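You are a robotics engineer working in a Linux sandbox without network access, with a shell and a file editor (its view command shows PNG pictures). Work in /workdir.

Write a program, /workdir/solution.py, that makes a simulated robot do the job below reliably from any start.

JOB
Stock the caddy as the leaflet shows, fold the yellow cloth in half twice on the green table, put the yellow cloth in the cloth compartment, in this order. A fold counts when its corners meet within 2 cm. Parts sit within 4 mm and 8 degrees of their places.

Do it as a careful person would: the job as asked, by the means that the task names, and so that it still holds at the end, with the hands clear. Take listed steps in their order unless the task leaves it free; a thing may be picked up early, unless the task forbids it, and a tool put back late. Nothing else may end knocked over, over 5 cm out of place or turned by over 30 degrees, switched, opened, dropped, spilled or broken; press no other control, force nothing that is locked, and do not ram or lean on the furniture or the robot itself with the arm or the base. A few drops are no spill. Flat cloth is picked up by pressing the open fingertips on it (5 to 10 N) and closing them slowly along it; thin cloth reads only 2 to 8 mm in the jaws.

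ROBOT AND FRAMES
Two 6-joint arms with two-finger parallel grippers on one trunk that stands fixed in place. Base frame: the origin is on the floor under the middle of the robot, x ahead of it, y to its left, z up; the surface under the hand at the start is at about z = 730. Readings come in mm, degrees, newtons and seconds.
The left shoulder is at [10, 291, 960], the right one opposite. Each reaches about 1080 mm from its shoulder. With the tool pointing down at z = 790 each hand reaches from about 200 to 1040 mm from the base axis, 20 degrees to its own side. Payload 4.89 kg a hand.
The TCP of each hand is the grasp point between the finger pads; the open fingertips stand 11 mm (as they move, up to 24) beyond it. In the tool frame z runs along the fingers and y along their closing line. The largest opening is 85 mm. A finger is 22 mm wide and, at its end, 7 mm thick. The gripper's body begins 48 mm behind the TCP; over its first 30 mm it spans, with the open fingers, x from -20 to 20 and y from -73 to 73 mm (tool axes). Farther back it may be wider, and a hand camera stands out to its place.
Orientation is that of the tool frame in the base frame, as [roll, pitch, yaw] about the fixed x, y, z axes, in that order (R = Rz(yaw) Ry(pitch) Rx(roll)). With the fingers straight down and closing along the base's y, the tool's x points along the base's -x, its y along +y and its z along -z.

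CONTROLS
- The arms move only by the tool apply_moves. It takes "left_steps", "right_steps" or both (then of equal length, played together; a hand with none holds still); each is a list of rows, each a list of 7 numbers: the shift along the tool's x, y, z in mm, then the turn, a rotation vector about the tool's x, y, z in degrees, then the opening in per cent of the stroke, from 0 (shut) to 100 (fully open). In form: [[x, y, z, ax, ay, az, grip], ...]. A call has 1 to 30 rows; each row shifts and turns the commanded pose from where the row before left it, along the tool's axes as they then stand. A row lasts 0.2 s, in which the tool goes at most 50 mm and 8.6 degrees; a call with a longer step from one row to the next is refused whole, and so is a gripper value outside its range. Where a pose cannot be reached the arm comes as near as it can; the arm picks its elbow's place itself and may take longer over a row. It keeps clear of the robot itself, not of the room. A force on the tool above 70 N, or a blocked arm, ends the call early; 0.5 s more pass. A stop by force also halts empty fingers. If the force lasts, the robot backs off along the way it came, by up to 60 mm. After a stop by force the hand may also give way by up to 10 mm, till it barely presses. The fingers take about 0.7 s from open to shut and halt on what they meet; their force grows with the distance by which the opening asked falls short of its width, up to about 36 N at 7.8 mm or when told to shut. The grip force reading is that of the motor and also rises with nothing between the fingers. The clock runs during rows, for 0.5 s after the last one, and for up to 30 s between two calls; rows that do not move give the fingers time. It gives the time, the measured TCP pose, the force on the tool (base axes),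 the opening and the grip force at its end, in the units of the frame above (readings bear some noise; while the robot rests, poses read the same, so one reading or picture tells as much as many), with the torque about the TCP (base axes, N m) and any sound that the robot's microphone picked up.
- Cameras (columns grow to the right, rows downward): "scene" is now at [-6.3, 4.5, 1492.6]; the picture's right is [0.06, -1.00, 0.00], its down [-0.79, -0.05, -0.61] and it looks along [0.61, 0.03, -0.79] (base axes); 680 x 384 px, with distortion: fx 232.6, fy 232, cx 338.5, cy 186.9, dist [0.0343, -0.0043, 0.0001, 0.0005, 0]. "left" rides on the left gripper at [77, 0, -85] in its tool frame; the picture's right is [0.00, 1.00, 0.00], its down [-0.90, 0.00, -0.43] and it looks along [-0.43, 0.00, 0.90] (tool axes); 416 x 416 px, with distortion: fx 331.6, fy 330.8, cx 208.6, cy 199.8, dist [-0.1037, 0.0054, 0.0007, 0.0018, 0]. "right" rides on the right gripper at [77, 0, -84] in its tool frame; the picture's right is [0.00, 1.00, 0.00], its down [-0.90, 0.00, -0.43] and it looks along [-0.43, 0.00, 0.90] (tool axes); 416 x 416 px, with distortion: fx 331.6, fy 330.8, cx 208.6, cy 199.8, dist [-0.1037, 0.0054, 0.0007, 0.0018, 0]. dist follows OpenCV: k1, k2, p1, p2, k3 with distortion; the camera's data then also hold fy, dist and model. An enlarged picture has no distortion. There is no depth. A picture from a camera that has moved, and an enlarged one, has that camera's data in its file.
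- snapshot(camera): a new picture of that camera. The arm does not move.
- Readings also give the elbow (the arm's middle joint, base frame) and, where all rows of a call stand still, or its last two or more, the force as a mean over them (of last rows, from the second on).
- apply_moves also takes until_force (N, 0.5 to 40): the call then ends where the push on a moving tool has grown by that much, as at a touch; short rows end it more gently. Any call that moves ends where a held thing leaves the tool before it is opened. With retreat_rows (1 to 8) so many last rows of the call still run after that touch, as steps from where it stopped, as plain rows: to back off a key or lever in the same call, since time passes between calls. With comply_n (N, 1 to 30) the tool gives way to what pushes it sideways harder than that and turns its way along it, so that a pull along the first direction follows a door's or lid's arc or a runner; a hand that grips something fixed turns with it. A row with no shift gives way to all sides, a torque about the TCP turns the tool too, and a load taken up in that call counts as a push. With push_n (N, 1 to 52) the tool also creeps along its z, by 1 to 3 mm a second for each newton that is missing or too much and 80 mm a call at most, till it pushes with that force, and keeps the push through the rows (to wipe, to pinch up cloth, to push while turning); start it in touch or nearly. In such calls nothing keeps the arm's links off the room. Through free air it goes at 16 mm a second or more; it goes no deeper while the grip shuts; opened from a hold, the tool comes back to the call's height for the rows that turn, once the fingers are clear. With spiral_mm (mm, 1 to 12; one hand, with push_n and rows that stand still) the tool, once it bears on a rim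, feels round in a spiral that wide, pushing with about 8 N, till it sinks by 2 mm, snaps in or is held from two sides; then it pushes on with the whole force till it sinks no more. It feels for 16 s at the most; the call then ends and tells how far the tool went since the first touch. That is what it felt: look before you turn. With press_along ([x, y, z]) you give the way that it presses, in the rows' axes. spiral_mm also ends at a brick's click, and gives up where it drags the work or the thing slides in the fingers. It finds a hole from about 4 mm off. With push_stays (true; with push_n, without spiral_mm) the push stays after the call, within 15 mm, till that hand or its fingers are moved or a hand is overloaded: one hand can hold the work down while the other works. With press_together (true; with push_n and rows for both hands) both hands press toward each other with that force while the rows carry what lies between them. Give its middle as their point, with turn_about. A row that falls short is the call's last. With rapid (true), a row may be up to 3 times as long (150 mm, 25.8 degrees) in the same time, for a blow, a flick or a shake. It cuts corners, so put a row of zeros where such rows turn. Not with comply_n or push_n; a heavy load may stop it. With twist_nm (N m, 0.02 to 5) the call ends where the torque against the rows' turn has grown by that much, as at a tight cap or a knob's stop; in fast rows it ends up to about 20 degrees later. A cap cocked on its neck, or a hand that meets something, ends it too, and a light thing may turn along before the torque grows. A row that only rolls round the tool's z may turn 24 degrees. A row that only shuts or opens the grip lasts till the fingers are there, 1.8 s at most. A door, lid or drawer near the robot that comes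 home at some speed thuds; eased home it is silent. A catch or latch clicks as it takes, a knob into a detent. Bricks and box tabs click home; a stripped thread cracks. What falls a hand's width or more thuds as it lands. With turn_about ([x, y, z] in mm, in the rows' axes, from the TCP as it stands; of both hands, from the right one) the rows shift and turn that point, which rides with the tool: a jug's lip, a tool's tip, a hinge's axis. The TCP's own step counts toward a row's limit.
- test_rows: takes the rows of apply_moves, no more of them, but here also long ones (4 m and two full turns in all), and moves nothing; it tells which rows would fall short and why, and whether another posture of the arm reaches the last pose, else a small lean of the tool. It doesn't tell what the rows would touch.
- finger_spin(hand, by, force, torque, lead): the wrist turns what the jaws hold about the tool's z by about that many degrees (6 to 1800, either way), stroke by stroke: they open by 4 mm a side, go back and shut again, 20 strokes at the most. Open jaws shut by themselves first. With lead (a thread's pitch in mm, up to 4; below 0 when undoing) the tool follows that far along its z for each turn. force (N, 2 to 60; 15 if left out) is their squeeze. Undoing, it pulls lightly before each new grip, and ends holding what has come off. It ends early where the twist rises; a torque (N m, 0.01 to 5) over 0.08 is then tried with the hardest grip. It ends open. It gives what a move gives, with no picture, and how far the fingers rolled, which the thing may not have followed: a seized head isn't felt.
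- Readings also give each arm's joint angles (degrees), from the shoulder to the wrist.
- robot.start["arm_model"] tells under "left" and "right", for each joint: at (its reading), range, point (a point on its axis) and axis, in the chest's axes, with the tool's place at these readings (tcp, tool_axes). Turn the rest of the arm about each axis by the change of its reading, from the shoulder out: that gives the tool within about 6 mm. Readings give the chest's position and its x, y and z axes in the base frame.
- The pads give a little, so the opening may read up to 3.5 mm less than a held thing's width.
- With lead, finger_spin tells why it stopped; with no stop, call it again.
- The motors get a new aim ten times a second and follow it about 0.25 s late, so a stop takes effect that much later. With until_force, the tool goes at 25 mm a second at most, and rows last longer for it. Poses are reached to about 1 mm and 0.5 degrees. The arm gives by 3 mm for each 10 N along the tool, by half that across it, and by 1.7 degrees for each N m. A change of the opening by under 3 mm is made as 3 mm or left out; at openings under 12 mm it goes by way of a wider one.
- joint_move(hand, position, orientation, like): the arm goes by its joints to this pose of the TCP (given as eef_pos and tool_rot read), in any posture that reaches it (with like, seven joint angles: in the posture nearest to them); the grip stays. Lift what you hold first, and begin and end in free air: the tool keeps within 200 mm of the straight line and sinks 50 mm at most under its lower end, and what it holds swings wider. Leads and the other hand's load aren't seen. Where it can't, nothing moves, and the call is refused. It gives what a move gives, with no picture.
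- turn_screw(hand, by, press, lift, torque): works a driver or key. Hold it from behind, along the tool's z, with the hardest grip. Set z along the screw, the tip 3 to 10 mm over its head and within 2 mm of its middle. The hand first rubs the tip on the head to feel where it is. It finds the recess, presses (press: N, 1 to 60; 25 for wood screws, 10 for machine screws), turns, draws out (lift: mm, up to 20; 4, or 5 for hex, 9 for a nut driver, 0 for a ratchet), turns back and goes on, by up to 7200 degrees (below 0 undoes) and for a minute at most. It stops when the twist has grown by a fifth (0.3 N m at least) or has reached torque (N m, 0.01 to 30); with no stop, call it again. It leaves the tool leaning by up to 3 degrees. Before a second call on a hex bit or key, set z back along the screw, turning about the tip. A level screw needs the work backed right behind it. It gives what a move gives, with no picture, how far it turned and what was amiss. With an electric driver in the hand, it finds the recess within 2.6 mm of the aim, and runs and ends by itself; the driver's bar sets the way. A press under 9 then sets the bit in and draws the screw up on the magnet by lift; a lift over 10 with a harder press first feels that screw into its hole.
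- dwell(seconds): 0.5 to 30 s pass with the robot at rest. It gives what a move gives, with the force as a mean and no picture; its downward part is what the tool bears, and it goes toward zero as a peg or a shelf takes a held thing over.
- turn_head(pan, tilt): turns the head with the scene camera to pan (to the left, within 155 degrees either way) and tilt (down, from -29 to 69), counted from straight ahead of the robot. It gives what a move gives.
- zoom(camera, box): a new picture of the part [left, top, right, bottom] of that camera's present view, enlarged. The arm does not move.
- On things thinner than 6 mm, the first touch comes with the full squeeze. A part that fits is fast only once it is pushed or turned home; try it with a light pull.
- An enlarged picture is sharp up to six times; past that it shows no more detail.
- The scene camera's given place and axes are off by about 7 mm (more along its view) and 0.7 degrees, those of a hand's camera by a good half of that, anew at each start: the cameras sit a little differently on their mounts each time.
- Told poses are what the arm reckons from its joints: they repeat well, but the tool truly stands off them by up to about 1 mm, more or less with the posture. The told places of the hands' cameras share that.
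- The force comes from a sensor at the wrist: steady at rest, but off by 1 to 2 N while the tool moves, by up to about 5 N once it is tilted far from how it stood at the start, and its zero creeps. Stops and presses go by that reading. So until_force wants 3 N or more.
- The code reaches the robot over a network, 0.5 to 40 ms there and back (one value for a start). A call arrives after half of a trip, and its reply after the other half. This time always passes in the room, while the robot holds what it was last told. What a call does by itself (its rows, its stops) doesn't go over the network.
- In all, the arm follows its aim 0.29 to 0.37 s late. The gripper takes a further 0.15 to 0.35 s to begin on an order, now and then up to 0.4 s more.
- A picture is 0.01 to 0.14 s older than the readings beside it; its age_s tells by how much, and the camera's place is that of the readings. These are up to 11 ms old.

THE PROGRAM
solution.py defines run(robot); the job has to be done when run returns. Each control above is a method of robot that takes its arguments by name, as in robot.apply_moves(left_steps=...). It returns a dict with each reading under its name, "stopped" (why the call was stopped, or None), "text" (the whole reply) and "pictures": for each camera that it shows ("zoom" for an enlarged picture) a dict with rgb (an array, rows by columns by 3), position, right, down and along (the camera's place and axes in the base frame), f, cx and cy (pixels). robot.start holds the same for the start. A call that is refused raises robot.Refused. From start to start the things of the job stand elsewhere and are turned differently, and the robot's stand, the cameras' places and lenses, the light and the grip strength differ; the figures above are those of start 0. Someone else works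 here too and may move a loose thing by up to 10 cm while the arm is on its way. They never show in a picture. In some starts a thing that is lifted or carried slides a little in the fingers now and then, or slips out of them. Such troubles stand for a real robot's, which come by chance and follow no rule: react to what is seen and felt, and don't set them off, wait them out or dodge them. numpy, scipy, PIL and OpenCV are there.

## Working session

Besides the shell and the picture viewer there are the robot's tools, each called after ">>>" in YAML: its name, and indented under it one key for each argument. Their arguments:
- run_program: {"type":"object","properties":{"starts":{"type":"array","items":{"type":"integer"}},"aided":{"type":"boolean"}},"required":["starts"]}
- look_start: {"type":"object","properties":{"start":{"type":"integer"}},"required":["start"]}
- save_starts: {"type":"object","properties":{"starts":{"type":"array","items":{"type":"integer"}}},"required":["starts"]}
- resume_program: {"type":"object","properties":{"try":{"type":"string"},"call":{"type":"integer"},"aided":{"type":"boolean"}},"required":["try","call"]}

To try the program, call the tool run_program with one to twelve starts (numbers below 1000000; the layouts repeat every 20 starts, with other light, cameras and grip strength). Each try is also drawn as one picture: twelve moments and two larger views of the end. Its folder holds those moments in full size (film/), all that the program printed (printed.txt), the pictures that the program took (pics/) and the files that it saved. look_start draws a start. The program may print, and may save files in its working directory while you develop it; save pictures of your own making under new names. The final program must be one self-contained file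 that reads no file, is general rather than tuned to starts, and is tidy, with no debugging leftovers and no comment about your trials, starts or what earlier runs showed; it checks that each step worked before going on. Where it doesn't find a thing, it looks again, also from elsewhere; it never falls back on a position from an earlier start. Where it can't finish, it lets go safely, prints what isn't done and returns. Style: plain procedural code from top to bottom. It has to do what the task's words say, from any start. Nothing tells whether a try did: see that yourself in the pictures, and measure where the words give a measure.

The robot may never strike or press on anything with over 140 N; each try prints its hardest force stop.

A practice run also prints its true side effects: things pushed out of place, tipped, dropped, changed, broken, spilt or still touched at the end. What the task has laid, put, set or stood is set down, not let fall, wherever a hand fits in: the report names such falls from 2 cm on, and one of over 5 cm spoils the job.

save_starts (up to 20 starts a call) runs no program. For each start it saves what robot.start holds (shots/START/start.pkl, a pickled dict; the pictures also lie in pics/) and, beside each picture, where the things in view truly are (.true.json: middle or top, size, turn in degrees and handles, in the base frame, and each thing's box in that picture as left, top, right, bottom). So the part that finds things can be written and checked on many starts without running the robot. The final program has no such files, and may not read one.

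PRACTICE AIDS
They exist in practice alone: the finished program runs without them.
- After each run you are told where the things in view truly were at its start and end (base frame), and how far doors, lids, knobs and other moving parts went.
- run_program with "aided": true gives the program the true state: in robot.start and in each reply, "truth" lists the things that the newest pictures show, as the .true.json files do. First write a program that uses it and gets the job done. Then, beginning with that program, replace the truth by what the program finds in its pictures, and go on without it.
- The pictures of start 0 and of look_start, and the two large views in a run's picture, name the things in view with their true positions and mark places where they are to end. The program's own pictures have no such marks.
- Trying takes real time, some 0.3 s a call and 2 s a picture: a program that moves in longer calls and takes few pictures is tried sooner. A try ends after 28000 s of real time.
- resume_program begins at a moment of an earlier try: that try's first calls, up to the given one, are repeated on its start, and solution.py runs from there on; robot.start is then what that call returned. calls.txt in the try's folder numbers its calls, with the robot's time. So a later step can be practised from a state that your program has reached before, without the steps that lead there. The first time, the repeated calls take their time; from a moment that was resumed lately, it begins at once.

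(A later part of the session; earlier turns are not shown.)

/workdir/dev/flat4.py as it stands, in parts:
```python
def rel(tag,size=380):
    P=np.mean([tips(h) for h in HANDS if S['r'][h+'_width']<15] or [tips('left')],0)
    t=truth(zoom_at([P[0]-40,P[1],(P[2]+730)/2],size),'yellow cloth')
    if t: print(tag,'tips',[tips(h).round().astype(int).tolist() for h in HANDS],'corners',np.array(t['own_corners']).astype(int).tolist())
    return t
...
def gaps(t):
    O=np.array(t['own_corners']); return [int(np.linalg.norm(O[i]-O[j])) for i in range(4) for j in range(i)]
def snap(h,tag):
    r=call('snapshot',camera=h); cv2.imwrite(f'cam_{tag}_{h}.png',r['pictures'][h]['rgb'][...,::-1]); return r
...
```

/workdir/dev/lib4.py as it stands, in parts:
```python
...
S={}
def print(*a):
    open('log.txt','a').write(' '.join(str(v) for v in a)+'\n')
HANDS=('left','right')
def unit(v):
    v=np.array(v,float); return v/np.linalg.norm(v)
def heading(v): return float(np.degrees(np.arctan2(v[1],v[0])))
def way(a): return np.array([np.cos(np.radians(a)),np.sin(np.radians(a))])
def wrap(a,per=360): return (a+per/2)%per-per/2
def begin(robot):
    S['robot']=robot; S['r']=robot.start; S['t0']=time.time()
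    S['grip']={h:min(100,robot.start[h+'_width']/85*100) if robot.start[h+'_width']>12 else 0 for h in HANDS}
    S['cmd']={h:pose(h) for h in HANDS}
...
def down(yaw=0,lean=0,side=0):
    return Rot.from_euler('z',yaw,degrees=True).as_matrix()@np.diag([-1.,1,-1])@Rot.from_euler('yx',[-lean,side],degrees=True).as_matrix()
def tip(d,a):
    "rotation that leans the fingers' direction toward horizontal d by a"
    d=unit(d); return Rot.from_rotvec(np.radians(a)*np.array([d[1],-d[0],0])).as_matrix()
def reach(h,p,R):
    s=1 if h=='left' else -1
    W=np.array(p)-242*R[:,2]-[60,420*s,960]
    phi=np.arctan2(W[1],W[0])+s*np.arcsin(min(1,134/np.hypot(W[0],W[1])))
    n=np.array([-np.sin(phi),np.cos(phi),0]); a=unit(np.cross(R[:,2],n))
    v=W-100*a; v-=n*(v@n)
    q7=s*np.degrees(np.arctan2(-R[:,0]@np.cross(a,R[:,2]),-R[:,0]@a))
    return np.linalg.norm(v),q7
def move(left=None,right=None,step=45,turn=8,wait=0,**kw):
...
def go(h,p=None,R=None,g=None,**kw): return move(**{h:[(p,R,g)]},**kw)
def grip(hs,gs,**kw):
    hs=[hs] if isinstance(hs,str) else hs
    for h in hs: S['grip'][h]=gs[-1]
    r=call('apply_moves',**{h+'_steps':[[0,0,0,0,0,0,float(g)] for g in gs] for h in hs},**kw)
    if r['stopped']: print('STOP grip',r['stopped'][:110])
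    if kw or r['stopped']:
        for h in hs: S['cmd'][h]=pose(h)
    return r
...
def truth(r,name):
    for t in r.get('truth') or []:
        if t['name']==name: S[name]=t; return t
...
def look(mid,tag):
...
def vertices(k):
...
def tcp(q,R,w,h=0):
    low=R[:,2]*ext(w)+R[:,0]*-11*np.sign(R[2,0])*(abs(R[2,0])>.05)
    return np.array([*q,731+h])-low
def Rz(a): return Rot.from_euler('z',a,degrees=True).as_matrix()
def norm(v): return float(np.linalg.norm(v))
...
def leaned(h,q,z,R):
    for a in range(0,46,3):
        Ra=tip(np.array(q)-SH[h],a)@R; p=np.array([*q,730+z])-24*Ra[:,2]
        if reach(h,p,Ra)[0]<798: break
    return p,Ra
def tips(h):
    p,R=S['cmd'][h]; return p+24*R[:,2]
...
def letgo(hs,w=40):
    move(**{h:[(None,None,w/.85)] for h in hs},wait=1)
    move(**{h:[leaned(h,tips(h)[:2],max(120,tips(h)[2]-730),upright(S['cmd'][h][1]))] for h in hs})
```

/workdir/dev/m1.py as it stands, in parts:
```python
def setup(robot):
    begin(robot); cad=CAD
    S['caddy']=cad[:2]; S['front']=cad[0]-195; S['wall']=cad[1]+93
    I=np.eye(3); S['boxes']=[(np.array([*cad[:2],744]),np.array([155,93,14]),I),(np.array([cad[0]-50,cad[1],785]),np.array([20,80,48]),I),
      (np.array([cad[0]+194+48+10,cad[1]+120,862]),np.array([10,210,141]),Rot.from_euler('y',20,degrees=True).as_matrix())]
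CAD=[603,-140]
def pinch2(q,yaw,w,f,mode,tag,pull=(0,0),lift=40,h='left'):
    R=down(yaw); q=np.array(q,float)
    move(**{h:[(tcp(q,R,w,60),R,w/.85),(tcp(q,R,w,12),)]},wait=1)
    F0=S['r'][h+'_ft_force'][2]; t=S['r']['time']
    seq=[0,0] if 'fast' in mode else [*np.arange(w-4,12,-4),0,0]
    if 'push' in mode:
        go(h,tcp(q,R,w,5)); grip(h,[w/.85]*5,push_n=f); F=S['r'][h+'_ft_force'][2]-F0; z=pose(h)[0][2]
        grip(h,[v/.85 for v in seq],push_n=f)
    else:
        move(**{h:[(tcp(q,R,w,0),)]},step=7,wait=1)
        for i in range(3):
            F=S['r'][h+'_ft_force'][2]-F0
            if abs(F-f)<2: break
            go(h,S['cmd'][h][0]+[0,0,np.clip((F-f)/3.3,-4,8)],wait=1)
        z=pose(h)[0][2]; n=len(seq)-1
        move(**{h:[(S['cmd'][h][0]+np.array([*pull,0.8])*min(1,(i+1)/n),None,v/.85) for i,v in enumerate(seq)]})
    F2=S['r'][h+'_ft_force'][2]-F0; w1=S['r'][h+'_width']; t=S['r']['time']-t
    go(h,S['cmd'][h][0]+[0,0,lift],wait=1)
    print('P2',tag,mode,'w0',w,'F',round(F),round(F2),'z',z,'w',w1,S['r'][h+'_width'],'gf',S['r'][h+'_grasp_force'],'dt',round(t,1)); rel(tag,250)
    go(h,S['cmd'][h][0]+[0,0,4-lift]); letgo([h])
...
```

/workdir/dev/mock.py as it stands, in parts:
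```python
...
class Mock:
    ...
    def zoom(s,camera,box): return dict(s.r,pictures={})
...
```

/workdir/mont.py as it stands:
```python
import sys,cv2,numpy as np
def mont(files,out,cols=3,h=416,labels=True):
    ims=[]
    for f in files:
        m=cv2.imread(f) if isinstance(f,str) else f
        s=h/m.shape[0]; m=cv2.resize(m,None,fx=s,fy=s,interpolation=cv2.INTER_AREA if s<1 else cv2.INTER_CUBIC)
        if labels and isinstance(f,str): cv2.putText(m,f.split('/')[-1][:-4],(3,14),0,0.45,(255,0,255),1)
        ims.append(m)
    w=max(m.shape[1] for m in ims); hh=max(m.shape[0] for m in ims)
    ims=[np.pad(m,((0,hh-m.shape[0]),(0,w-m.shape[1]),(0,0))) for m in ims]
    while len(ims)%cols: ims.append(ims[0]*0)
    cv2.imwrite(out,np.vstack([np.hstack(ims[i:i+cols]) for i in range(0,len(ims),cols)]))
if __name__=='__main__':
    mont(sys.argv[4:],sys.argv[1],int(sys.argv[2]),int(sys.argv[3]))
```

```bash
cd /workdir; d=$(ls -d runs/* | tail -1); cut -c1-200 $d/log.txt; python3 mont.py pics/m.png 3 340 $(ls $d/pics/*zoom.png | tail -5) $d/top*
```

```text
P2 mid push-slow w0 44 F 7 8 z 753.6 w 2.8 2.8 gf 31.2 dt 7.0
mid tips [[612, 143, 772], [480, -160, 1005]] corners [[546, 24, 731], [550, 26, 731], [546, 259, 731], [556, 250, 732]]
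P2 NL push-slow w0 44 F 8 6 z 753.6 w 2.8 2.8 gf 32.9 dt 6.1
NL tips [[567, 253, 772], [480, -160, 1005]] corners [[543, 20, 731], [550, 20, 732], [550, 272, 769], [560, 259, 768]]
P2 NR pos-slow w0 44 F 10 11 z 753.5 w 2.1 2.1 gf 27.8 dt 9.1
NR tips [[568, 30, 773], [480, -160, 1005]] corners [[549, 10, 773], [554, 15, 759], [552, 275, 731], [561, 263, 732]]
P2 FL pos-fast w0 44 F 9 13 z 753.5 w 2.3 2.3 gf 11.5 dt 7.0
FL tips [[652, 253, 769], [480, -160, 1005]] corners [[549, 22, 733], [559, 20, 732], [575, 287, 731], [583, 276, 733]]
OFF left 6.1 []
OFF left 9.5 []
P2 FR pos-fast w0 44 F 14 19 z 752.5 w 2.1 2.1 gf 33.5 dt 5.1
FR tips [[654, 31, 762], [480, -160, 1005]] corners [[558, 14, 731], [573, 13, 732], [563, 285, 731], [572, 273, 736]]
OFF left 6.0 []
OFF left 6.7 []
end cloth [613.0, 148.0, 735.0] [[549.0, 14.0, 732.0], [564.0, 12.0, 732.0], [563.0, 285.0, 731.0], [572.0, 273.0, 736.0]] 0.45 {'top_z': 756.0}
area 0.443
```

View /workdir/pics/m.png

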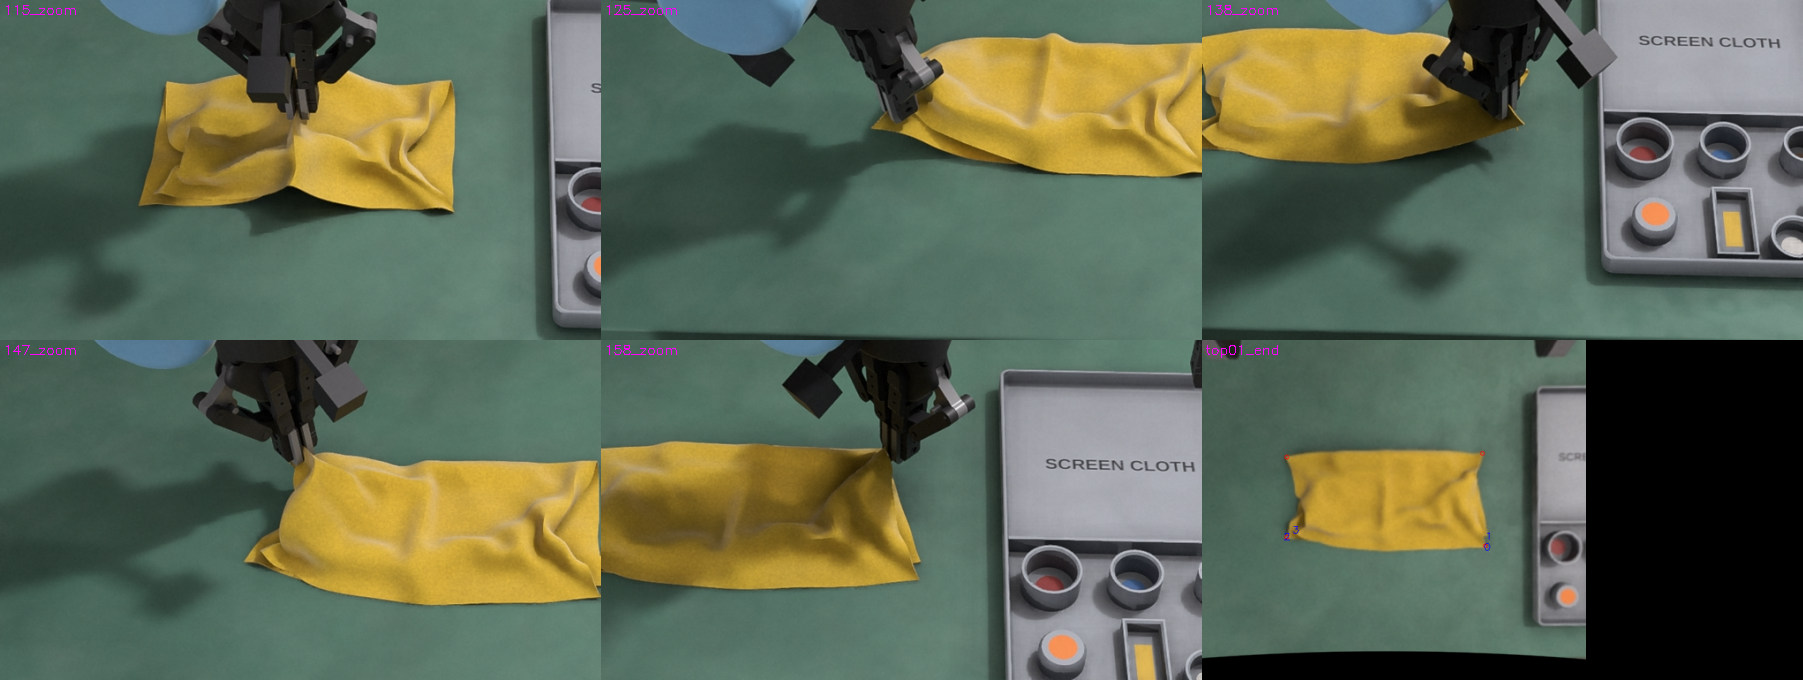

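```bash
cd /workdir; for s in 0 1 2 4 7 11 13; do python3 - $s <<'E'
import re,sys,numpy as np
L=open(f'runs/009_start{sys.argv[1]}/log.txt').read().split('\nbest ')
for b in L[1:]:
    l=b.split('\n'); m=re.findall(r'array\(\[(.*?)\]\)',l[0])
    if not m or 'PINCH edge' not in b: continue
    a,c=[np.array([float(v) for v in x.split(',')]) for x in m[:2]]
    ev=[x[:16] for x in l if x.startswith(('OFF','STOP','PINCH edge','D ')) and 'as much' not in x]
    print(sys.argv[1],a,c,'head',round(np.degrees(np.arctan2(*(a-c)[::-1]))),[e for e in ev if not e.startswith('PINCH') or 'edge0' not in e][:6])
E
done; python3 - <<'E'
import pickle
s=pickle.load(open('/workdir/shots/0/start.pkl','rb')); print(s['arm_model']['left']); print(s['text'][:1500] if 'text' in s else '')
E
```

```text
0 [556. 265.] [600.  16.] head 100 ['D 203 208 dir -1']
0 [652. 209.] [611.  12.] head 78 ['D 153 175 dir 1']
0 [772. 244.] [510. 250.] head -1 ['D 208 216 dir -1']
0 [674. 286.] [432. 264.] head 5 ['OFF left 6.7 []', 'OFF left 182.9 [', 'OFF right 402.4 ', 'D 199 33 dir -1', 'OFF left 285.3 [', 'OFF right 158.7 ']
0 [548. 259.] [600.   8.] head 102 ['STOP stopped in ', 'PINCH edge1 l w0', 'D 203 203 dir -1']
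1 [701. 311.] [661.  52.] head 81 ['D 218 234 dir 1']
1 [651. 374.] [577. 118.] head 74 ['D 218 231 dir -1']
1 [748.  45.] [483.  55.] head -2 ['D 217 227 dir 1']
1 [824.  53.] [562.  42.] head 2 ['D 213 210 dir 1']
1 [823. 316.] [560. 332.] head -3 ['D 215 218 dir -1']
1 [745. 333.] [492. 323.] head 2 ['OFF left 146.7 [', 'OFF right 353.8 ', 'D 207 55 dir -1', 'OFF left 309.5 [', 'OFF right 198.2 ']
2 [692. 318.] [624.  71.] head 75 ['D 215 227 dir 1']
2 [543. 320.] [595.  81.] head 102 ['D 212 245 dir -1']
2 [576. 377.] [666. 123.] head 110 ['STOP grip stoppe', 'PINCH edge1 r w0', 'D 217 219 dir 1']
2 [763.  68.] [510.  56.] head 3 ['D 207 202 dir 1']
2 [781. 325.] [778.  75.] head 89 ['OFF left 6.1 []', 'D 203 211 dir 1']
2 [762. 310.] [517. 323.] head -3 ['OFF left 8.2 []', 'OFF left 150.7 [', 'OFF right 347.0 ', 'D 198 35 dir -1', 'OFF left 335.5 [', 'OFF right 182.3 ']
4 [566. 256.] [650.   6.] head 109 ['D 216 224 dir -1']
4 [675. 326.] [725.  58.] head 101 ['PINCH edge1 r w0', 'D 220 231 dir 1']
4 [805.  16.] [578. -18.] head 9 ['D 182 186 dir 1']
4 [802. 264.] [574. 304.] head -10 ['STOP stopped in ', 'STOP stopped in ', 'D 196 18 dir -1', 'OFF left 318.6 [', 'OFF right 159.7 ', "OFF left 23.5 ['"]
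4 [826. 283.] [841.  81.] head 94 ['D 167 179 dir 1']
4 [816. 240.] [558. 256.] head -4 ['D 206 205 dir -1']
4 [680. 274.] [481. 267.] head 2 ['OFF left 207.4 [', 'OFF right 93.4 [', 'OFF left 174.6 [', 'OFF right 80.3 [', 'STOP stopped in ', 'OFF left 168.8 [']
7 [554. 249.] [638.  -2.] head 109 ['D 211 228 dir -1']
7 [608. 294.] [611.  23.] head 91 ['PINCH edge1 r w0', 'D 220 218 dir 1']
7 [508. 254.] [518. -19.] head 92 ['D 224 221 dir -1', 'OFF left 31.1 []', 'OFF left 308.0 [']
11 [510. 350.] [548. 107.] head 99 ['D 198 266 dir -1']
11 [627. 196.] [395.  90.] head 25 ['D 208 204 dir 1']
11 [678. 367.] [443. 345.] head 5 ['STOP stopped in ', 'PINCH edge1 r w0', 'OFF left 252.9 [', 'OFF right 396.5 ', 'D 188 58 dir -1', 'OFF left 284.0 [']
13 [704. 427.] [771. 164.] head 104 ['D 216 224 dir -1']
13 [584. 421.] [562. 143.] head 85 ['D 234 249 dir -1']
13 [817. 249.] [582. 153.] head 22 ['D 207 209 dir 1']
13 [878. 420.] [617. 422.] head 0 ['D 214 219 dir -1', 'OFF left 134.7 [', 'OFF right 298.4 ']
13 [850. 293.] [594. 221.] head 16 ['STOP stopped in ', 'PINCH edge1 l w0', 'D 218 229 dir 1']
13 [790. 466.] [698. 209.] head 70 ['PINCH edge1 r w0', 'D 218 222 dir -1']
13 [813. 124.] [575. 159.] head -8 ['OFF left 9.7 []', 'OFF left 419.5 [', 'OFF right 235.1 ', 'D 195 -30 dir 1', 'OFF left 139.9 [', 'OFF right 272.1 ']
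{'at': [21.3, 15.62, 0.0, 94.39, 109.99, 89.98, 21.29], 'range': [[-170.0, 170.0], [-95.0, 112.0], [0.0, 0.0], [2.0, 164.0], [-66.0, 273.0], [-170.0, 170.0], [-175.0, 175.0]], 'point': [[60.0, 420.0, 0.0], [9.9, 291.4, 0.0], [9.9, 291.4, 0.0], [164.1, 371.9, 409.3], [507.3, 238.1, 275.2], [461.2, 119.8, 275.2], [554.3, 83.4, 175.1]], 'axis': [[0.0, 0.0, -1.0], [0.3632, 0.9317, 0.0], [0.0, 0.0, 0.0], [0.3632, 0.9317, 0.0], [-0.3632, -0.9317, 0.0], [0.9317, -0.3632, -0.0004], [0.0004, 0.0001, 1.0]], 'slides': [False, False, False, False, False, False, False], 'tcp': [554.2, 83.4, 33.1], 'tool_axes': [[-1.0, 0.0001, 0.0004], [0.0001, 1.0, -0.0001], [-0.0004, -0.0001, -1.0]]}
time: 0.0
left_eef_pos: [554.1, 83.4, 993.2]
left_tool_rot: [-180.0, 0.0, -180.0]
left_ft_force: [0.0, 0.0, 0.0]
left_ft_torque: [0.0, 0.0, 0.0]
left_width: 85.3
left_grasp_force: 0.1
left_joint angles: [21.3, 15.6, 0.0, 94.4, 110.0, 90.0, 21.3]
left_elbow: [163.9, 372.0, 1368.8]
right_eef_pos: [590.1, -370.3, 971.8]
right_tool_rot: [-180.0, 0.0, 179.9]
right_ft_force: [0.0, 0.0, 0.0]
right_ft_torque: [0.0, 0.0, 0.0]
right_width: 85.3
right_grasp_force: 0.2
right_joint angles: [-9.2, 8.2, 0.0, 107.0, 115.2, 90.0, -9.2]
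right_elbow: [121.1, -422.9, 1381.0]
chest position: [-0.0, -0.0, 960.0]
chest axes: [[1.0, 0.0, 0.0], [0.0, 1.0, 0.0], [0.0, 0.0, 1.0]]
head pan, tilt: [3.3, 52.3]
```

```bash
cd /workdir; cat > dev/p1.py <<'E'
def row(h,p0,R0,p,R,g):
    return [*map(float,R0.T@(p-p0)),*map(float,np.degrees(Rot.from_matrix(R0.T@R).as_rotvec())),g]
def run(robot):
    begin(robot); rng=np.random.default_rng(0); out=[]
    move(left=[([600,330,1000],down(),50)],right=[([600,-130,1000],down(),50)])
    for n in range(260):
        head=rng.choice([90,rng.uniform(-20,200)]); m=np.array([rng.uniform(480,700),rng.uniform(0,300)]); lean=rng.choice([0,0,15,25,35]); P={}; w=float(rng.choice([0,52]))
        rows={}; ok=True; Ds=np.arange(340,30,-20)
        for h,s in zip(HANDS,(1,-1)):
            side=rng.choice([-1,1]); out_=head+(0 if s>0 else 180)+45*side
            R=tip(-way(out_),lean)@down(wrap(out_+180,180))
            ps=[np.array([*(m+s*way(head)*D/2),850])-24*R[:,2] for D in Ds]
            if any(reach(h,p,R)[0]>800 or abs(reach(h,p,R)[1])>160 for p in(ps[0],ps[-1])): ok=False
            p0,R0=S['cmd'][h]; rows[h+'_steps']=[row(h,p0,R0,ps[0],R,w)]+[row(h,a,R,b,R,w) for a,b in zip(ps,ps[1:])]; P[h]=(ps,R)
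        if not ok: continue
        try: r=robot.test_rows(**rows); txt=r['text']
        except robot.Refused as e: txt='REF '+str(e)
        out.append((head,lean,w,P,txt))
        if len(out)<6: print(head,lean,w,txt)
    pickle.dump(out,open('probe.pkl','wb'))
E
cat dev/lib4.py dev/p1.py > solution.py
```

```text
(no output)
```

>>> run_program:
  starts: [7]
  aided: true

```text
start 7: the program ran to its end; ended at 7 s after 232 calls; force stops 0; side effects: none; picture: runs/011_start7/film.png
truly, at the start (base frame, mm): contact spray can middle [567.0, -401.0, 778.0], turned -62.0 degrees; screen cleaner middle [529.0, -324.0, 775.0], turned 109.0 degrees; dusting brush middle [681.0, -279.0, 768.0], turned 154.0 degrees; solder dispenser middle [510.0, -444.0, 761.0], turned 134.0 degrees; heat paste middle [743.0, -307.0, 749.0], turned 160.0 degrees; orange tape roll middle [792.0, -434.0, 739.0], turned -178.0 degrees; fuse pack middle [460.0, -281.0, 745.0], turned -52.0 degrees; yellow cloth middle [634.0, 149.0, 748.0], its own corners [[541.0, 184.0, 736.0], [581.0, 135.0, 731.0], [693.0, 65.0, 731.0], [655.0, 209.0, 741.0]], 24% lying open; green table top [748.0, 27.0, 730.0], turned -90.0 degrees; cloth compartment top [669.0, -140.0, 736.0], turned -90.0 degrees; grey caddy middle [603.0, -140.0, 744.0], turned -90.0 degrees
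truly, at the end (base frame, mm): contact spray can middle [567.0, -401.0, 778.0], turned -62.0 degrees; screen cleaner middle [529.0, -324.0, 775.0], turned 109.0 degrees; dusting brush middle [681.0, -279.0, 768.0], turned 154.0 degrees; solder dispenser middle [510.0, -444.0, 761.0], turned 134.0 degrees; heat paste middle [743.0, -307.0, 749.0], turned 160.0 degrees; orange tape roll middle [792.0, -434.0, 739.0], turned -178.0 degrees; fuse pack middle [460.0, -281.0, 745.0], turned -52.0 degrees; yellow cloth middle [634.0, 149.0, 748.0], its own corners [[541.0, 184.0, 736.0], [581.0, 135.0, 731.0], [693.0, 65.0, 731.0], [655.0, 209.0, 741.0]], 24% lying open; green table top [748.0, 27.0, 730.0], turned -90.0 degrees; cloth compartment top [669.0, -140.0, 736.0], turned -90.0 degrees; grey caddy middle [603.0, -140.0, 744.0], turned -90.0 degrees; leaflet middle [966.0, -95.0, 863.0], turned -92.0 degrees; blue drive module middle [548.0, 670.0, 741.0], turned -90.0 degrees; green drive module middle [503.0, 670.0, 741.0], turned -90.0 degrees
```

```bash
cd /workdir; d=$(ls -d runs/* | tail -1); cut -c1-700 $d/log.txt | head -30
```

```text
120.13157121071995 0 0.0 left hand would fall short: row 14, 15, 16 (row 14: the arm would meet the other arm; short by 4.0 mm and 0.0 degrees; another posture of the arm reaches the last pose)
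right hand would fall short: row 15, 16 (row 15: the arm would meet the other arm; short by 10.0 mm and 0.0 degrees; another posture of the arm reaches the last pose)
113.45987066877956 15 52.0 every row is in reach
90.0 35 52.0 every row is in reach
99.12146845480018 15 0.0 every row is in reach
127.53737123259867 25 0.0 every row is in reach
```

```bash
cd /workdir; python3 - <<'E'
import pickle,re,numpy as np
O=pickle.load(open('runs/011_start7/probe.pkl','rb'))
rows=[]
for head,lean,w,P,t in O:
    m=re.findall(r'row (\d+): ([^;]*);',t); first=min([int(a) for a,b in m] or [17])
    rows.append((int(lean),round(head),int(w),340-20*(first-1),round((P['left'][0][0][1]+P['right'][0][0][1])/2),set(b[:22] for a,b in m)))
for lean in(0,15,25,35):
    print(lean,' '.join(f"{r[1]}:{r[3]}{'o' if r[2] else ''}" for r in sorted(rows,key=lambda r:r[1]) if r[0]==lean))
print(set(b for r in rows for b in r[5]))
print([(r[4],r[3]) for r in sorted(rows,key=lambda r:r[4]) if r[1]==90 and r[0]==0])
E
```

```text
0 -19:20o -17:20 -16:20 -3:20 0:20o 10:180 20:180o 25:120o 27:20 52:20 52:80o 55:20o 62:20 63:80 67:80 71:60 77:80 87:60 89:60 90:60 90:60o 90:80 90:60o 90:60 90:20o 90:60o 90:60o 90:60 90:60o 90:60 90:60 90:80o 90:60 90:80o 90:80 90:20 90:80o 90:80o 90:60 90:80o 90:60 90:60o 90:80 90:20o 90:60o 90:60 90:80o 90:60o 90:80o 90:80 90:80o 90:60o 90:60o 90:60 90:60o 90:80o 90:80o 90:60 90:80 90:20o 90:80o 90:80 90:80 90:60o 90:20 90:60o 90:80o 90:80o 90:20o 90:60o 94:20 107:60o 115:60 120:80 136:60 137:60o 140:80o 145:80o 146:80o 153:80 154:100o 165:20o 167:20 168:20 176:140 177:140o 177:20 191:180o
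15 -14:80 -6:20 0:20 1:20o 3:20o 4:20 10:20o 11:20 12:20o 24:20o 45:20 45:20 57:20o 60:20o 63:20o 64:20 77:20o 79:20 81:20 83:20o 90:20 90:20 90:20o 90:20o 90:20 90:20o 90:20o 90:20 90:20 90:20 90:20o 90:20o 90:20o 90:20 90:20 90:20o 90:20o 90:20o 90:20 90:20 90:20 90:20 90:20o 90:20o 90:20o 90:20 90:20 90:20o 94:20 99:20 105:20o 113:20o 139:20o 150:20 163:20o 165:20o
25 12:20o 40:20 45:20o 46:20 59:20o 66:20o 90:20o 90:20 90:20 90:20o 90:20o 90:20 90:20o 90:20o 90:20o 90:20o 90:20o 90:20o 90:20o 90:20 90:20 90:20 90:20 90:20o 90:20 90:20 90:20 90:20o 90:20o 108:20o 110:20 110:20 120:20 128:20 131:20 137:20o 154:20o 154:20o 167:20
35 4:20 20:340 24:20o 25:340 28:20 30:20o 41:20 55:20o 58:20o 61:20o 61:20 65:20o 70:20o 74:20o 75:20 81:20 89:20 90:20o 90:20 90:20 90:20 90:20o 90:20 90:20 90:20 90:20o 90:20o 90:20o 90:20 90:20o 90:20 90:20 90:20 90:20 90:20o 90:20o 90:20 90:20 94:20o 100:20o 104:20 123:20 124:20o 127:20o 134:20 149:20o 160:340 176:20
{'the arm would meet the'}
[(1, 20), (2, 60), (6, 60), (7, 60), (10, 80), (19, 60), (21, 60), (22, 60), (34, 60), (41, 60), (42, 20), (44, 60), (45, 60), (55, 60), (60, 20), (65, 20), (68, 60), (80, 20), (85, 60), (96, 20), (100, 60), (110, 60), (118, 60), (127, 60), (148, 60), (165, 60), (174, 60), (174, 80), (188, 80), (201, 80), (202, 80), (203, 80), (209, 80), (218, 60), (218, 80), (220, 60), (224, 80), (229, 80), (229, 80), (231, 80), (237, 80), (246, 80), (274, 60), (275, 60), (278, 80), (280, 80), (284, 60), (288, 80), (288, 80), (289, 80), (290, 80)]
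```

```bash
cd /workdir; cat > dev/arm.py <<'E'
def links(h,p,R):
    "points along the arm from the elbow to the gripper's body"
    s=1 if h=='left' else -1; base=np.array([60,420.*s,960])
    W=np.array(p)-242*R[:,2]; d=W-base
    phi=np.arctan2(d[1],d[0])+s*np.arcsin(min(1,134/np.hypot(d[0],d[1])))
    n=np.array([-np.sin(phi),np.cos(phi),0]); W2=W-100*unit(np.cross(R[:,2],n)); W1=W2+s*127*n
    v=W1-base; v-=n*(v@n); L=min(norm(v),816); e=unit(v); a=(L*L+425**2-392**2)/(2*L)
    E=base-s*7*n+a*e+np.sqrt(max(0,425**2-a*a))*np.cross(e,n)
    P=[E,W1,W2,W,p-100*R[:,2]]
    return np.vstack([np.linspace(a,b,int(norm(b-a)/25)+2) for a,b in zip(P,P[1:])]),P
def apart(l,r):
    A,B=links('left',*l)[0],links('right',*r)[0]
    return np.linalg.norm(A[:,None]-B,axis=2).min()
E
cat > dev/t5.py <<'E'
exec(open('dev/lib4.py').read().replace('def print','def _p')); exec(open('dev/arm.py').read())
print([p.round() for p in links('left',np.array([554.2,83.4,993.1]),down())[1]])
for ok,a,b in [(1,(772,244),(510,250)),(0,(674,286),(432,264)),(1,(748,45),(483,55)),(1,(824,53),(562,42)),(1,(823,316),(560,332)),(0,(745,333),(492,323)),(1,(763,68),(510,56)),(0,(762,310),(517,323)),(1,(805,16),(578,-18)),(0,(802,264),(574,304)),(1,(816,240),(558,256)),(0,(680,274),(481,267)),(1,(627,196),(395,90)),(0,(678,367),(443,345)),(1,(817,249),(582,153)),(0,(878,420),(617,422)),(1,(850,293),(594,221)),(0,(813,124),(575,159))]:
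    a,b=np.array(a),np.array(b); v=unit(a-b); u=np.array([-v[1],v[0]])*(1 if a[1]<230 else -1)*18
    print(ok,[round(apart(([*(a-v*e+u),755],down()),([*(b+v*e+u),755],down()))) for e in(18,28)])
for lean in(0,15,25,35):
  for head in(0,45,90,135,180):
    m=np.array([560,150]); v=way(head); u=way(head+90); out=[]
    for sg in(1,-1):
        Rs=[tip(-(s*v+sg*u),lean)@down() for s in(1,-1)]
        out.append(round(apart(*[(np.array([*(m+s*v*45),730])-24*R[:,2],R) for s,R in zip((1,-1),Rs)])))
    print(lean,head,out,end=' | ')
  print()
E
python3 dev/t5.py
```

```text
[array([ 164.,  372., 1369.]), array([ 507.,  238., 1235.]), array([ 461.,  120., 1235.]), array([ 554.,   83., 1235.]), array([ 554.,   83., 1093.])]
1 [126, 106]
0 [108, 89]
1 [136, 116]
1 [135, 116]
1 [127, 107]
0 [117, 97]
1 [127, 108]
0 [109, 89]
1 [114, 97]
0 [94, 74]
1 [123, 103]
0 [64, 44]
1 [146, 128]
0 [100, 80]
1 [136, 118]
0 [112, 103]
1 [137, 118]
0 [105, 85]
0 0 [22, 22] | 0 45 [75, 75] | 0 90 [90, 90] | 0 135 [89, 89] | 0 180 [54, 54] | 
15 0 [92, 101] | 15 45 [135, 135] | 15 90 [135, 135] | 15 135 [135, 135] | 15 180 [115, 127] | 
25 0 [156, 164] | 25 45 [164, 164] | 25 90 [164, 164] | 25 135 [164, 164] | 25 180 [164, 164] | 
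35 0 [191, 191] | 35 45 [191, 191] | 35 90 [191, 191] | 35 135 [191, 191] | 35 180 [191, 191] | 
```

```bash
cd /workdir; python3 - <<'E'
s=open('dev/m1.py').read()
open('dev/m0.py','w').write(s[:s.index('def pinch2')]+'''
def press_pinch(g,w=44,f=7,tag='',dw=4,lift=10):
    move(**{h:[(*leaned(h,q,max(120,tips(h)[2]-880),R),w/.85),(tcp(q,R,w,50),R),(tcp(q,R,w,5),)] for h,(q,R) in g.items()},wait=1)
    t=S['r']['time']; F0={h:S['r'][h+'_ft_force'][2] for h in g}
    grip(list(g),[w/.85]*5+[v/.85 for v in np.arange(w-dw,12,-dw)]+[0,0],push_n=f); r=S['r']
    move(**{h:[(S['cmd'][h][0]+[0,0,lift],)] for h in g})
    for h in g: print('PINCH',tag,h[0],'w0',w,'F',round(r[h+'_ft_force'][2]-F0[h]),'z',r[h+'_eef_pos'][2],'w',r[h+'_width'],S['r'][h+'_width'],'gf',S['r'][h+'_grasp_force'],'dt',round(r['time']-t,1))
    return {h:S['r'][h+'_width']>.9 for h in g}
def corners(t): return np.array(t['own_corners'],float)
def short_edge(k):
    V=np.array([q for q,c in sorted(vertices(k),key=lambda v:v[1])[:4]]); m=k.mean(0)
    return [k[np.argmax((k-m)@d)] for d in([-1,-1],[1,-1],[-1,1],[1,1])]
''')
E
cat > dev/m2.py <<'E'
def fold2(k,frac):
    a,b,_,_=short_edge(k); v=unit(b-a); u=np.array([v[1],-v[0]]); q=a+(b-a)*frac-u*30
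    R=down(heading(v)); press_pinch({'left':(q,R)},tag='fold2')
    snap('left','pinched2'); t=rel('pinched2',330); O=corners(t); held=np.argsort(O[:,1])[:2]; tr=np.argsort(O[:,1])[2:]
    off=Rz(-heading(v))[:2,:2]@(O[held,:2].mean(0)-tips('left')[:2]); print('off',off)
    x,y=S['front']+170,S['wall']+70; P=lambda yy,z,xx=x,R=down():leaned('left',(xx,yy),z,R)
    move(left=[leaned('left',q,100,R),P(y,245)],wait=2)
    rel('hang2',400)
    move(left=[P(y+25,220),P(y+90,180),P(y+200,100),P(y+260,85)],step=28)
    move(left=[P(y+200,80),P(y+150,55)],step=25,wait=1); t=truth(snap('left','before2'),'yellow cloth'); rel('before2',330)
    e=corners(t)[tr,:2].mean(0)-off
    move(left=[P(e[1]+25,28,e[0]),P(e[1],8,e[0])],step=20,wait=1)
    snap('left','held2'); rel('held2',330); letgo(['left'])
def stow(k,frac):
    a,b,_,_=short_edge(k); v=unit(b-a); u=np.array([v[1],-v[0]]); q=a+(b-a)*frac-u*35
    R=down(heading(v)); press_pinch({'left':(q,R)},tag='stow',w=48); snap('left','pinched3'); rel('pinched3',300)
    cx,cy=S['caddy']; x=cx+66+(frac-.5)*135; P=lambda yy,z:leaned('left',(x,yy),z,down())
    move(left=[leaned('left',q,180,R),P(cy+75,180)],wait=2); rel('hang3',300)
    move(left=[P(cy+72,118),P(cy+50,95),P(cy-40,32),P(cy-60,20)],step=20); rel('held3',300)
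    letgo(['left'],28)
def run(robot):
    setup(robot); W=[600,140]; go('right',[450,-400,1000],down())
    k,t=look(W,'fold1'); fold2(k,.42)
    k,t=look(W,'fold2'); print('FOLD2',gaps(t))
    stow(k,.42)
    k,t=look([CAD[0]+66,CAD[1]+40],'stow'); print('STOW',gaps(t))
E
cat dev/lib4.py dev/flat4.py dev/m0.py dev/m2.py > solution.py
cat > show.sh <<'E'
d=$(ls -d runs/* | tail -1); echo $d; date; grep -v '^area' $d/log.txt | sed 's/, \[4[0-9][0-9], -[0-9]*, [0-9]*\]\] corners/] corners/' | cut -c1-190; python3 mont.py pics/m.png ${2:-4} 270 $(ls $d/pics/*zoom.png | tail -${1:-7}) $d/cam* $(ls $d/top* | tail -2)
E
```

```text
(no output)
```

>>> resume_program:
  try: "runs/009_start7"
  call: 85
  aided: true

```text
start 7: the program ran to its end; ended at 186 s after 35 calls; force stops 0; side effects: none; picture: runs/012_start7/film.png
truly, at the start (base frame, mm): contact spray can middle [567.0, -401.0, 778.0], turned -62.0 degrees; screen cleaner middle [529.0, -324.0, 775.0], turned 109.0 degrees; dusting brush middle [681.0, -279.0, 768.0], turned 154.0 degrees; solder dispenser middle [510.0, -444.0, 761.0], turned 134.0 degrees; heat paste middle [743.0, -307.0, 749.0], turned 160.0 degrees; orange tape roll middle [792.0, -434.0, 739.0], turned -178.0 degrees; fuse pack middle [460.0, -281.0, 745.0], turned -52.0 degrees; yellow cloth middle [634.0, 149.0, 748.0], its own corners [[541.0, 184.0, 736.0], [581.0, 135.0, 731.0], [693.0, 65.0, 731.0], [655.0, 209.0, 741.0]], 24% lying open; green table top [748.0, 27.0, 730.0], turned -90.0 degrees; cloth compartment top [669.0, -140.0, 736.0], turned -90.0 degrees; grey caddy middle [603.0, -140.0, 744.0], turned -90.0 degrees
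truly, at the end (base frame, mm): contact spray can middle [567.0, -401.0, 778.0], turned -62.0 degrees; screen cleaner middle [529.0, -324.0, 775.0], turned 109.0 degrees; dusting brush middle [681.0, -279.0, 768.0], turned 154.0 degrees; solder dispenser middle [510.0, -444.0, 761.0], turned 134.0 degrees; heat paste middle [743.0, -307.0, 749.0], turned 160.0 degrees; orange tape roll middle [792.0, -434.0, 739.0], turned -178.0 degrees; fuse pack middle [460.0, -281.0, 745.0], turned -52.0 degrees; yellow cloth middle [669.0, -150.0, 745.0], its own corners [[593.0, -218.0, 750.0], [633.0, -202.0, 753.0], [617.0, -229.0, 737.0], [593.0, -55.0, 759.0]], 29% lying open; green table top [748.0, 27.0, 730.0], turned -90.0 degrees; cloth compartment top [669.0, -140.0, 736.0], turned -90.0 degrees; grey caddy middle [603.0, -140.0, 744.0], turned -90.0 degrees; leaflet middle [966.0, -95.0, 863.0], turned -92.0 degrees
```

```bash
cd /workdir; bash show.sh
```

```text
runs/012_start7
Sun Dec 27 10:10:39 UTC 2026
fold1 cloth [604.0, 143.0, 735.0] [[543.0, 14.0, 731.0], [548.0, 6.0, 732.0], [542.0, 278.0, 731.0], [555.0, 267.0, 734.0]] 0.46 {'top_z': 756.0}
PINCH fold2 l w0 44 F 6 z 755.6 w 2.1 2.1 gf 32.6 dt 5.2
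pinched2 tips [[600, 37, 742]] corners [[538, 11, 760], [565, 4, 745], [540, 267, 731], [550, 253, 734]]
off [-48.64203378 -29.05825859]
hang2 tips [[578, 23, 975]] corners [[514, 0, 995], [541, -9, 976], [522, 44, 736], [529, 50, 745]]
before2 tips [[578, 173, 785]] corners [[514, 148, 798], [542, 140, 787], [532, 79, 735], [550, 101, 740]]
held2 tips [[590, 119, 738]] corners [[532, 89, 751], [560, 96, 735], [544, 60, 735], [553, 87, 732]]
fold2 cloth [593.0, 149.0, 737.0] [[529.0, 86.0, 744.0], [563.0, 96.0, 736.0], [544.0, 60.0, 735.0], [554.0, 88.0, 732.0]] 0.26 {'top_z': 767.0}
FOLD2 [36, 31, 40, 27, 12, 29]
PINCH stow l w0 48 F 7 z 757.8 w 3.2 3.2 gf 33.7 dt 6.6
pinched3 tips [[589, 105, 744]] corners [[536, 75, 770], [564, 100, 750], [558, 69, 739], [558, 79, 733]]
hang3 tips [[658, -65, 910]] corners [[593, -82, 924], [632, -66, 916], [618, -93, 900], [597, -40, 753]]
held3 tips [[658, -200, 750]] corners [[594, -216, 762], [633, -201, 756], [618, -227, 740], [593, -54, 759]]
stow cloth [669.0, -150.0, 745.0] [[593.0, -218.0, 750.0], [633.0, -202.0, 753.0], [617.0, -229.0, 737.0], [593.0, -55.0, 759.0]] 0.29 {'top_z': 775.0}
STOW [43, 29, 35, 163, 152, 177]
```

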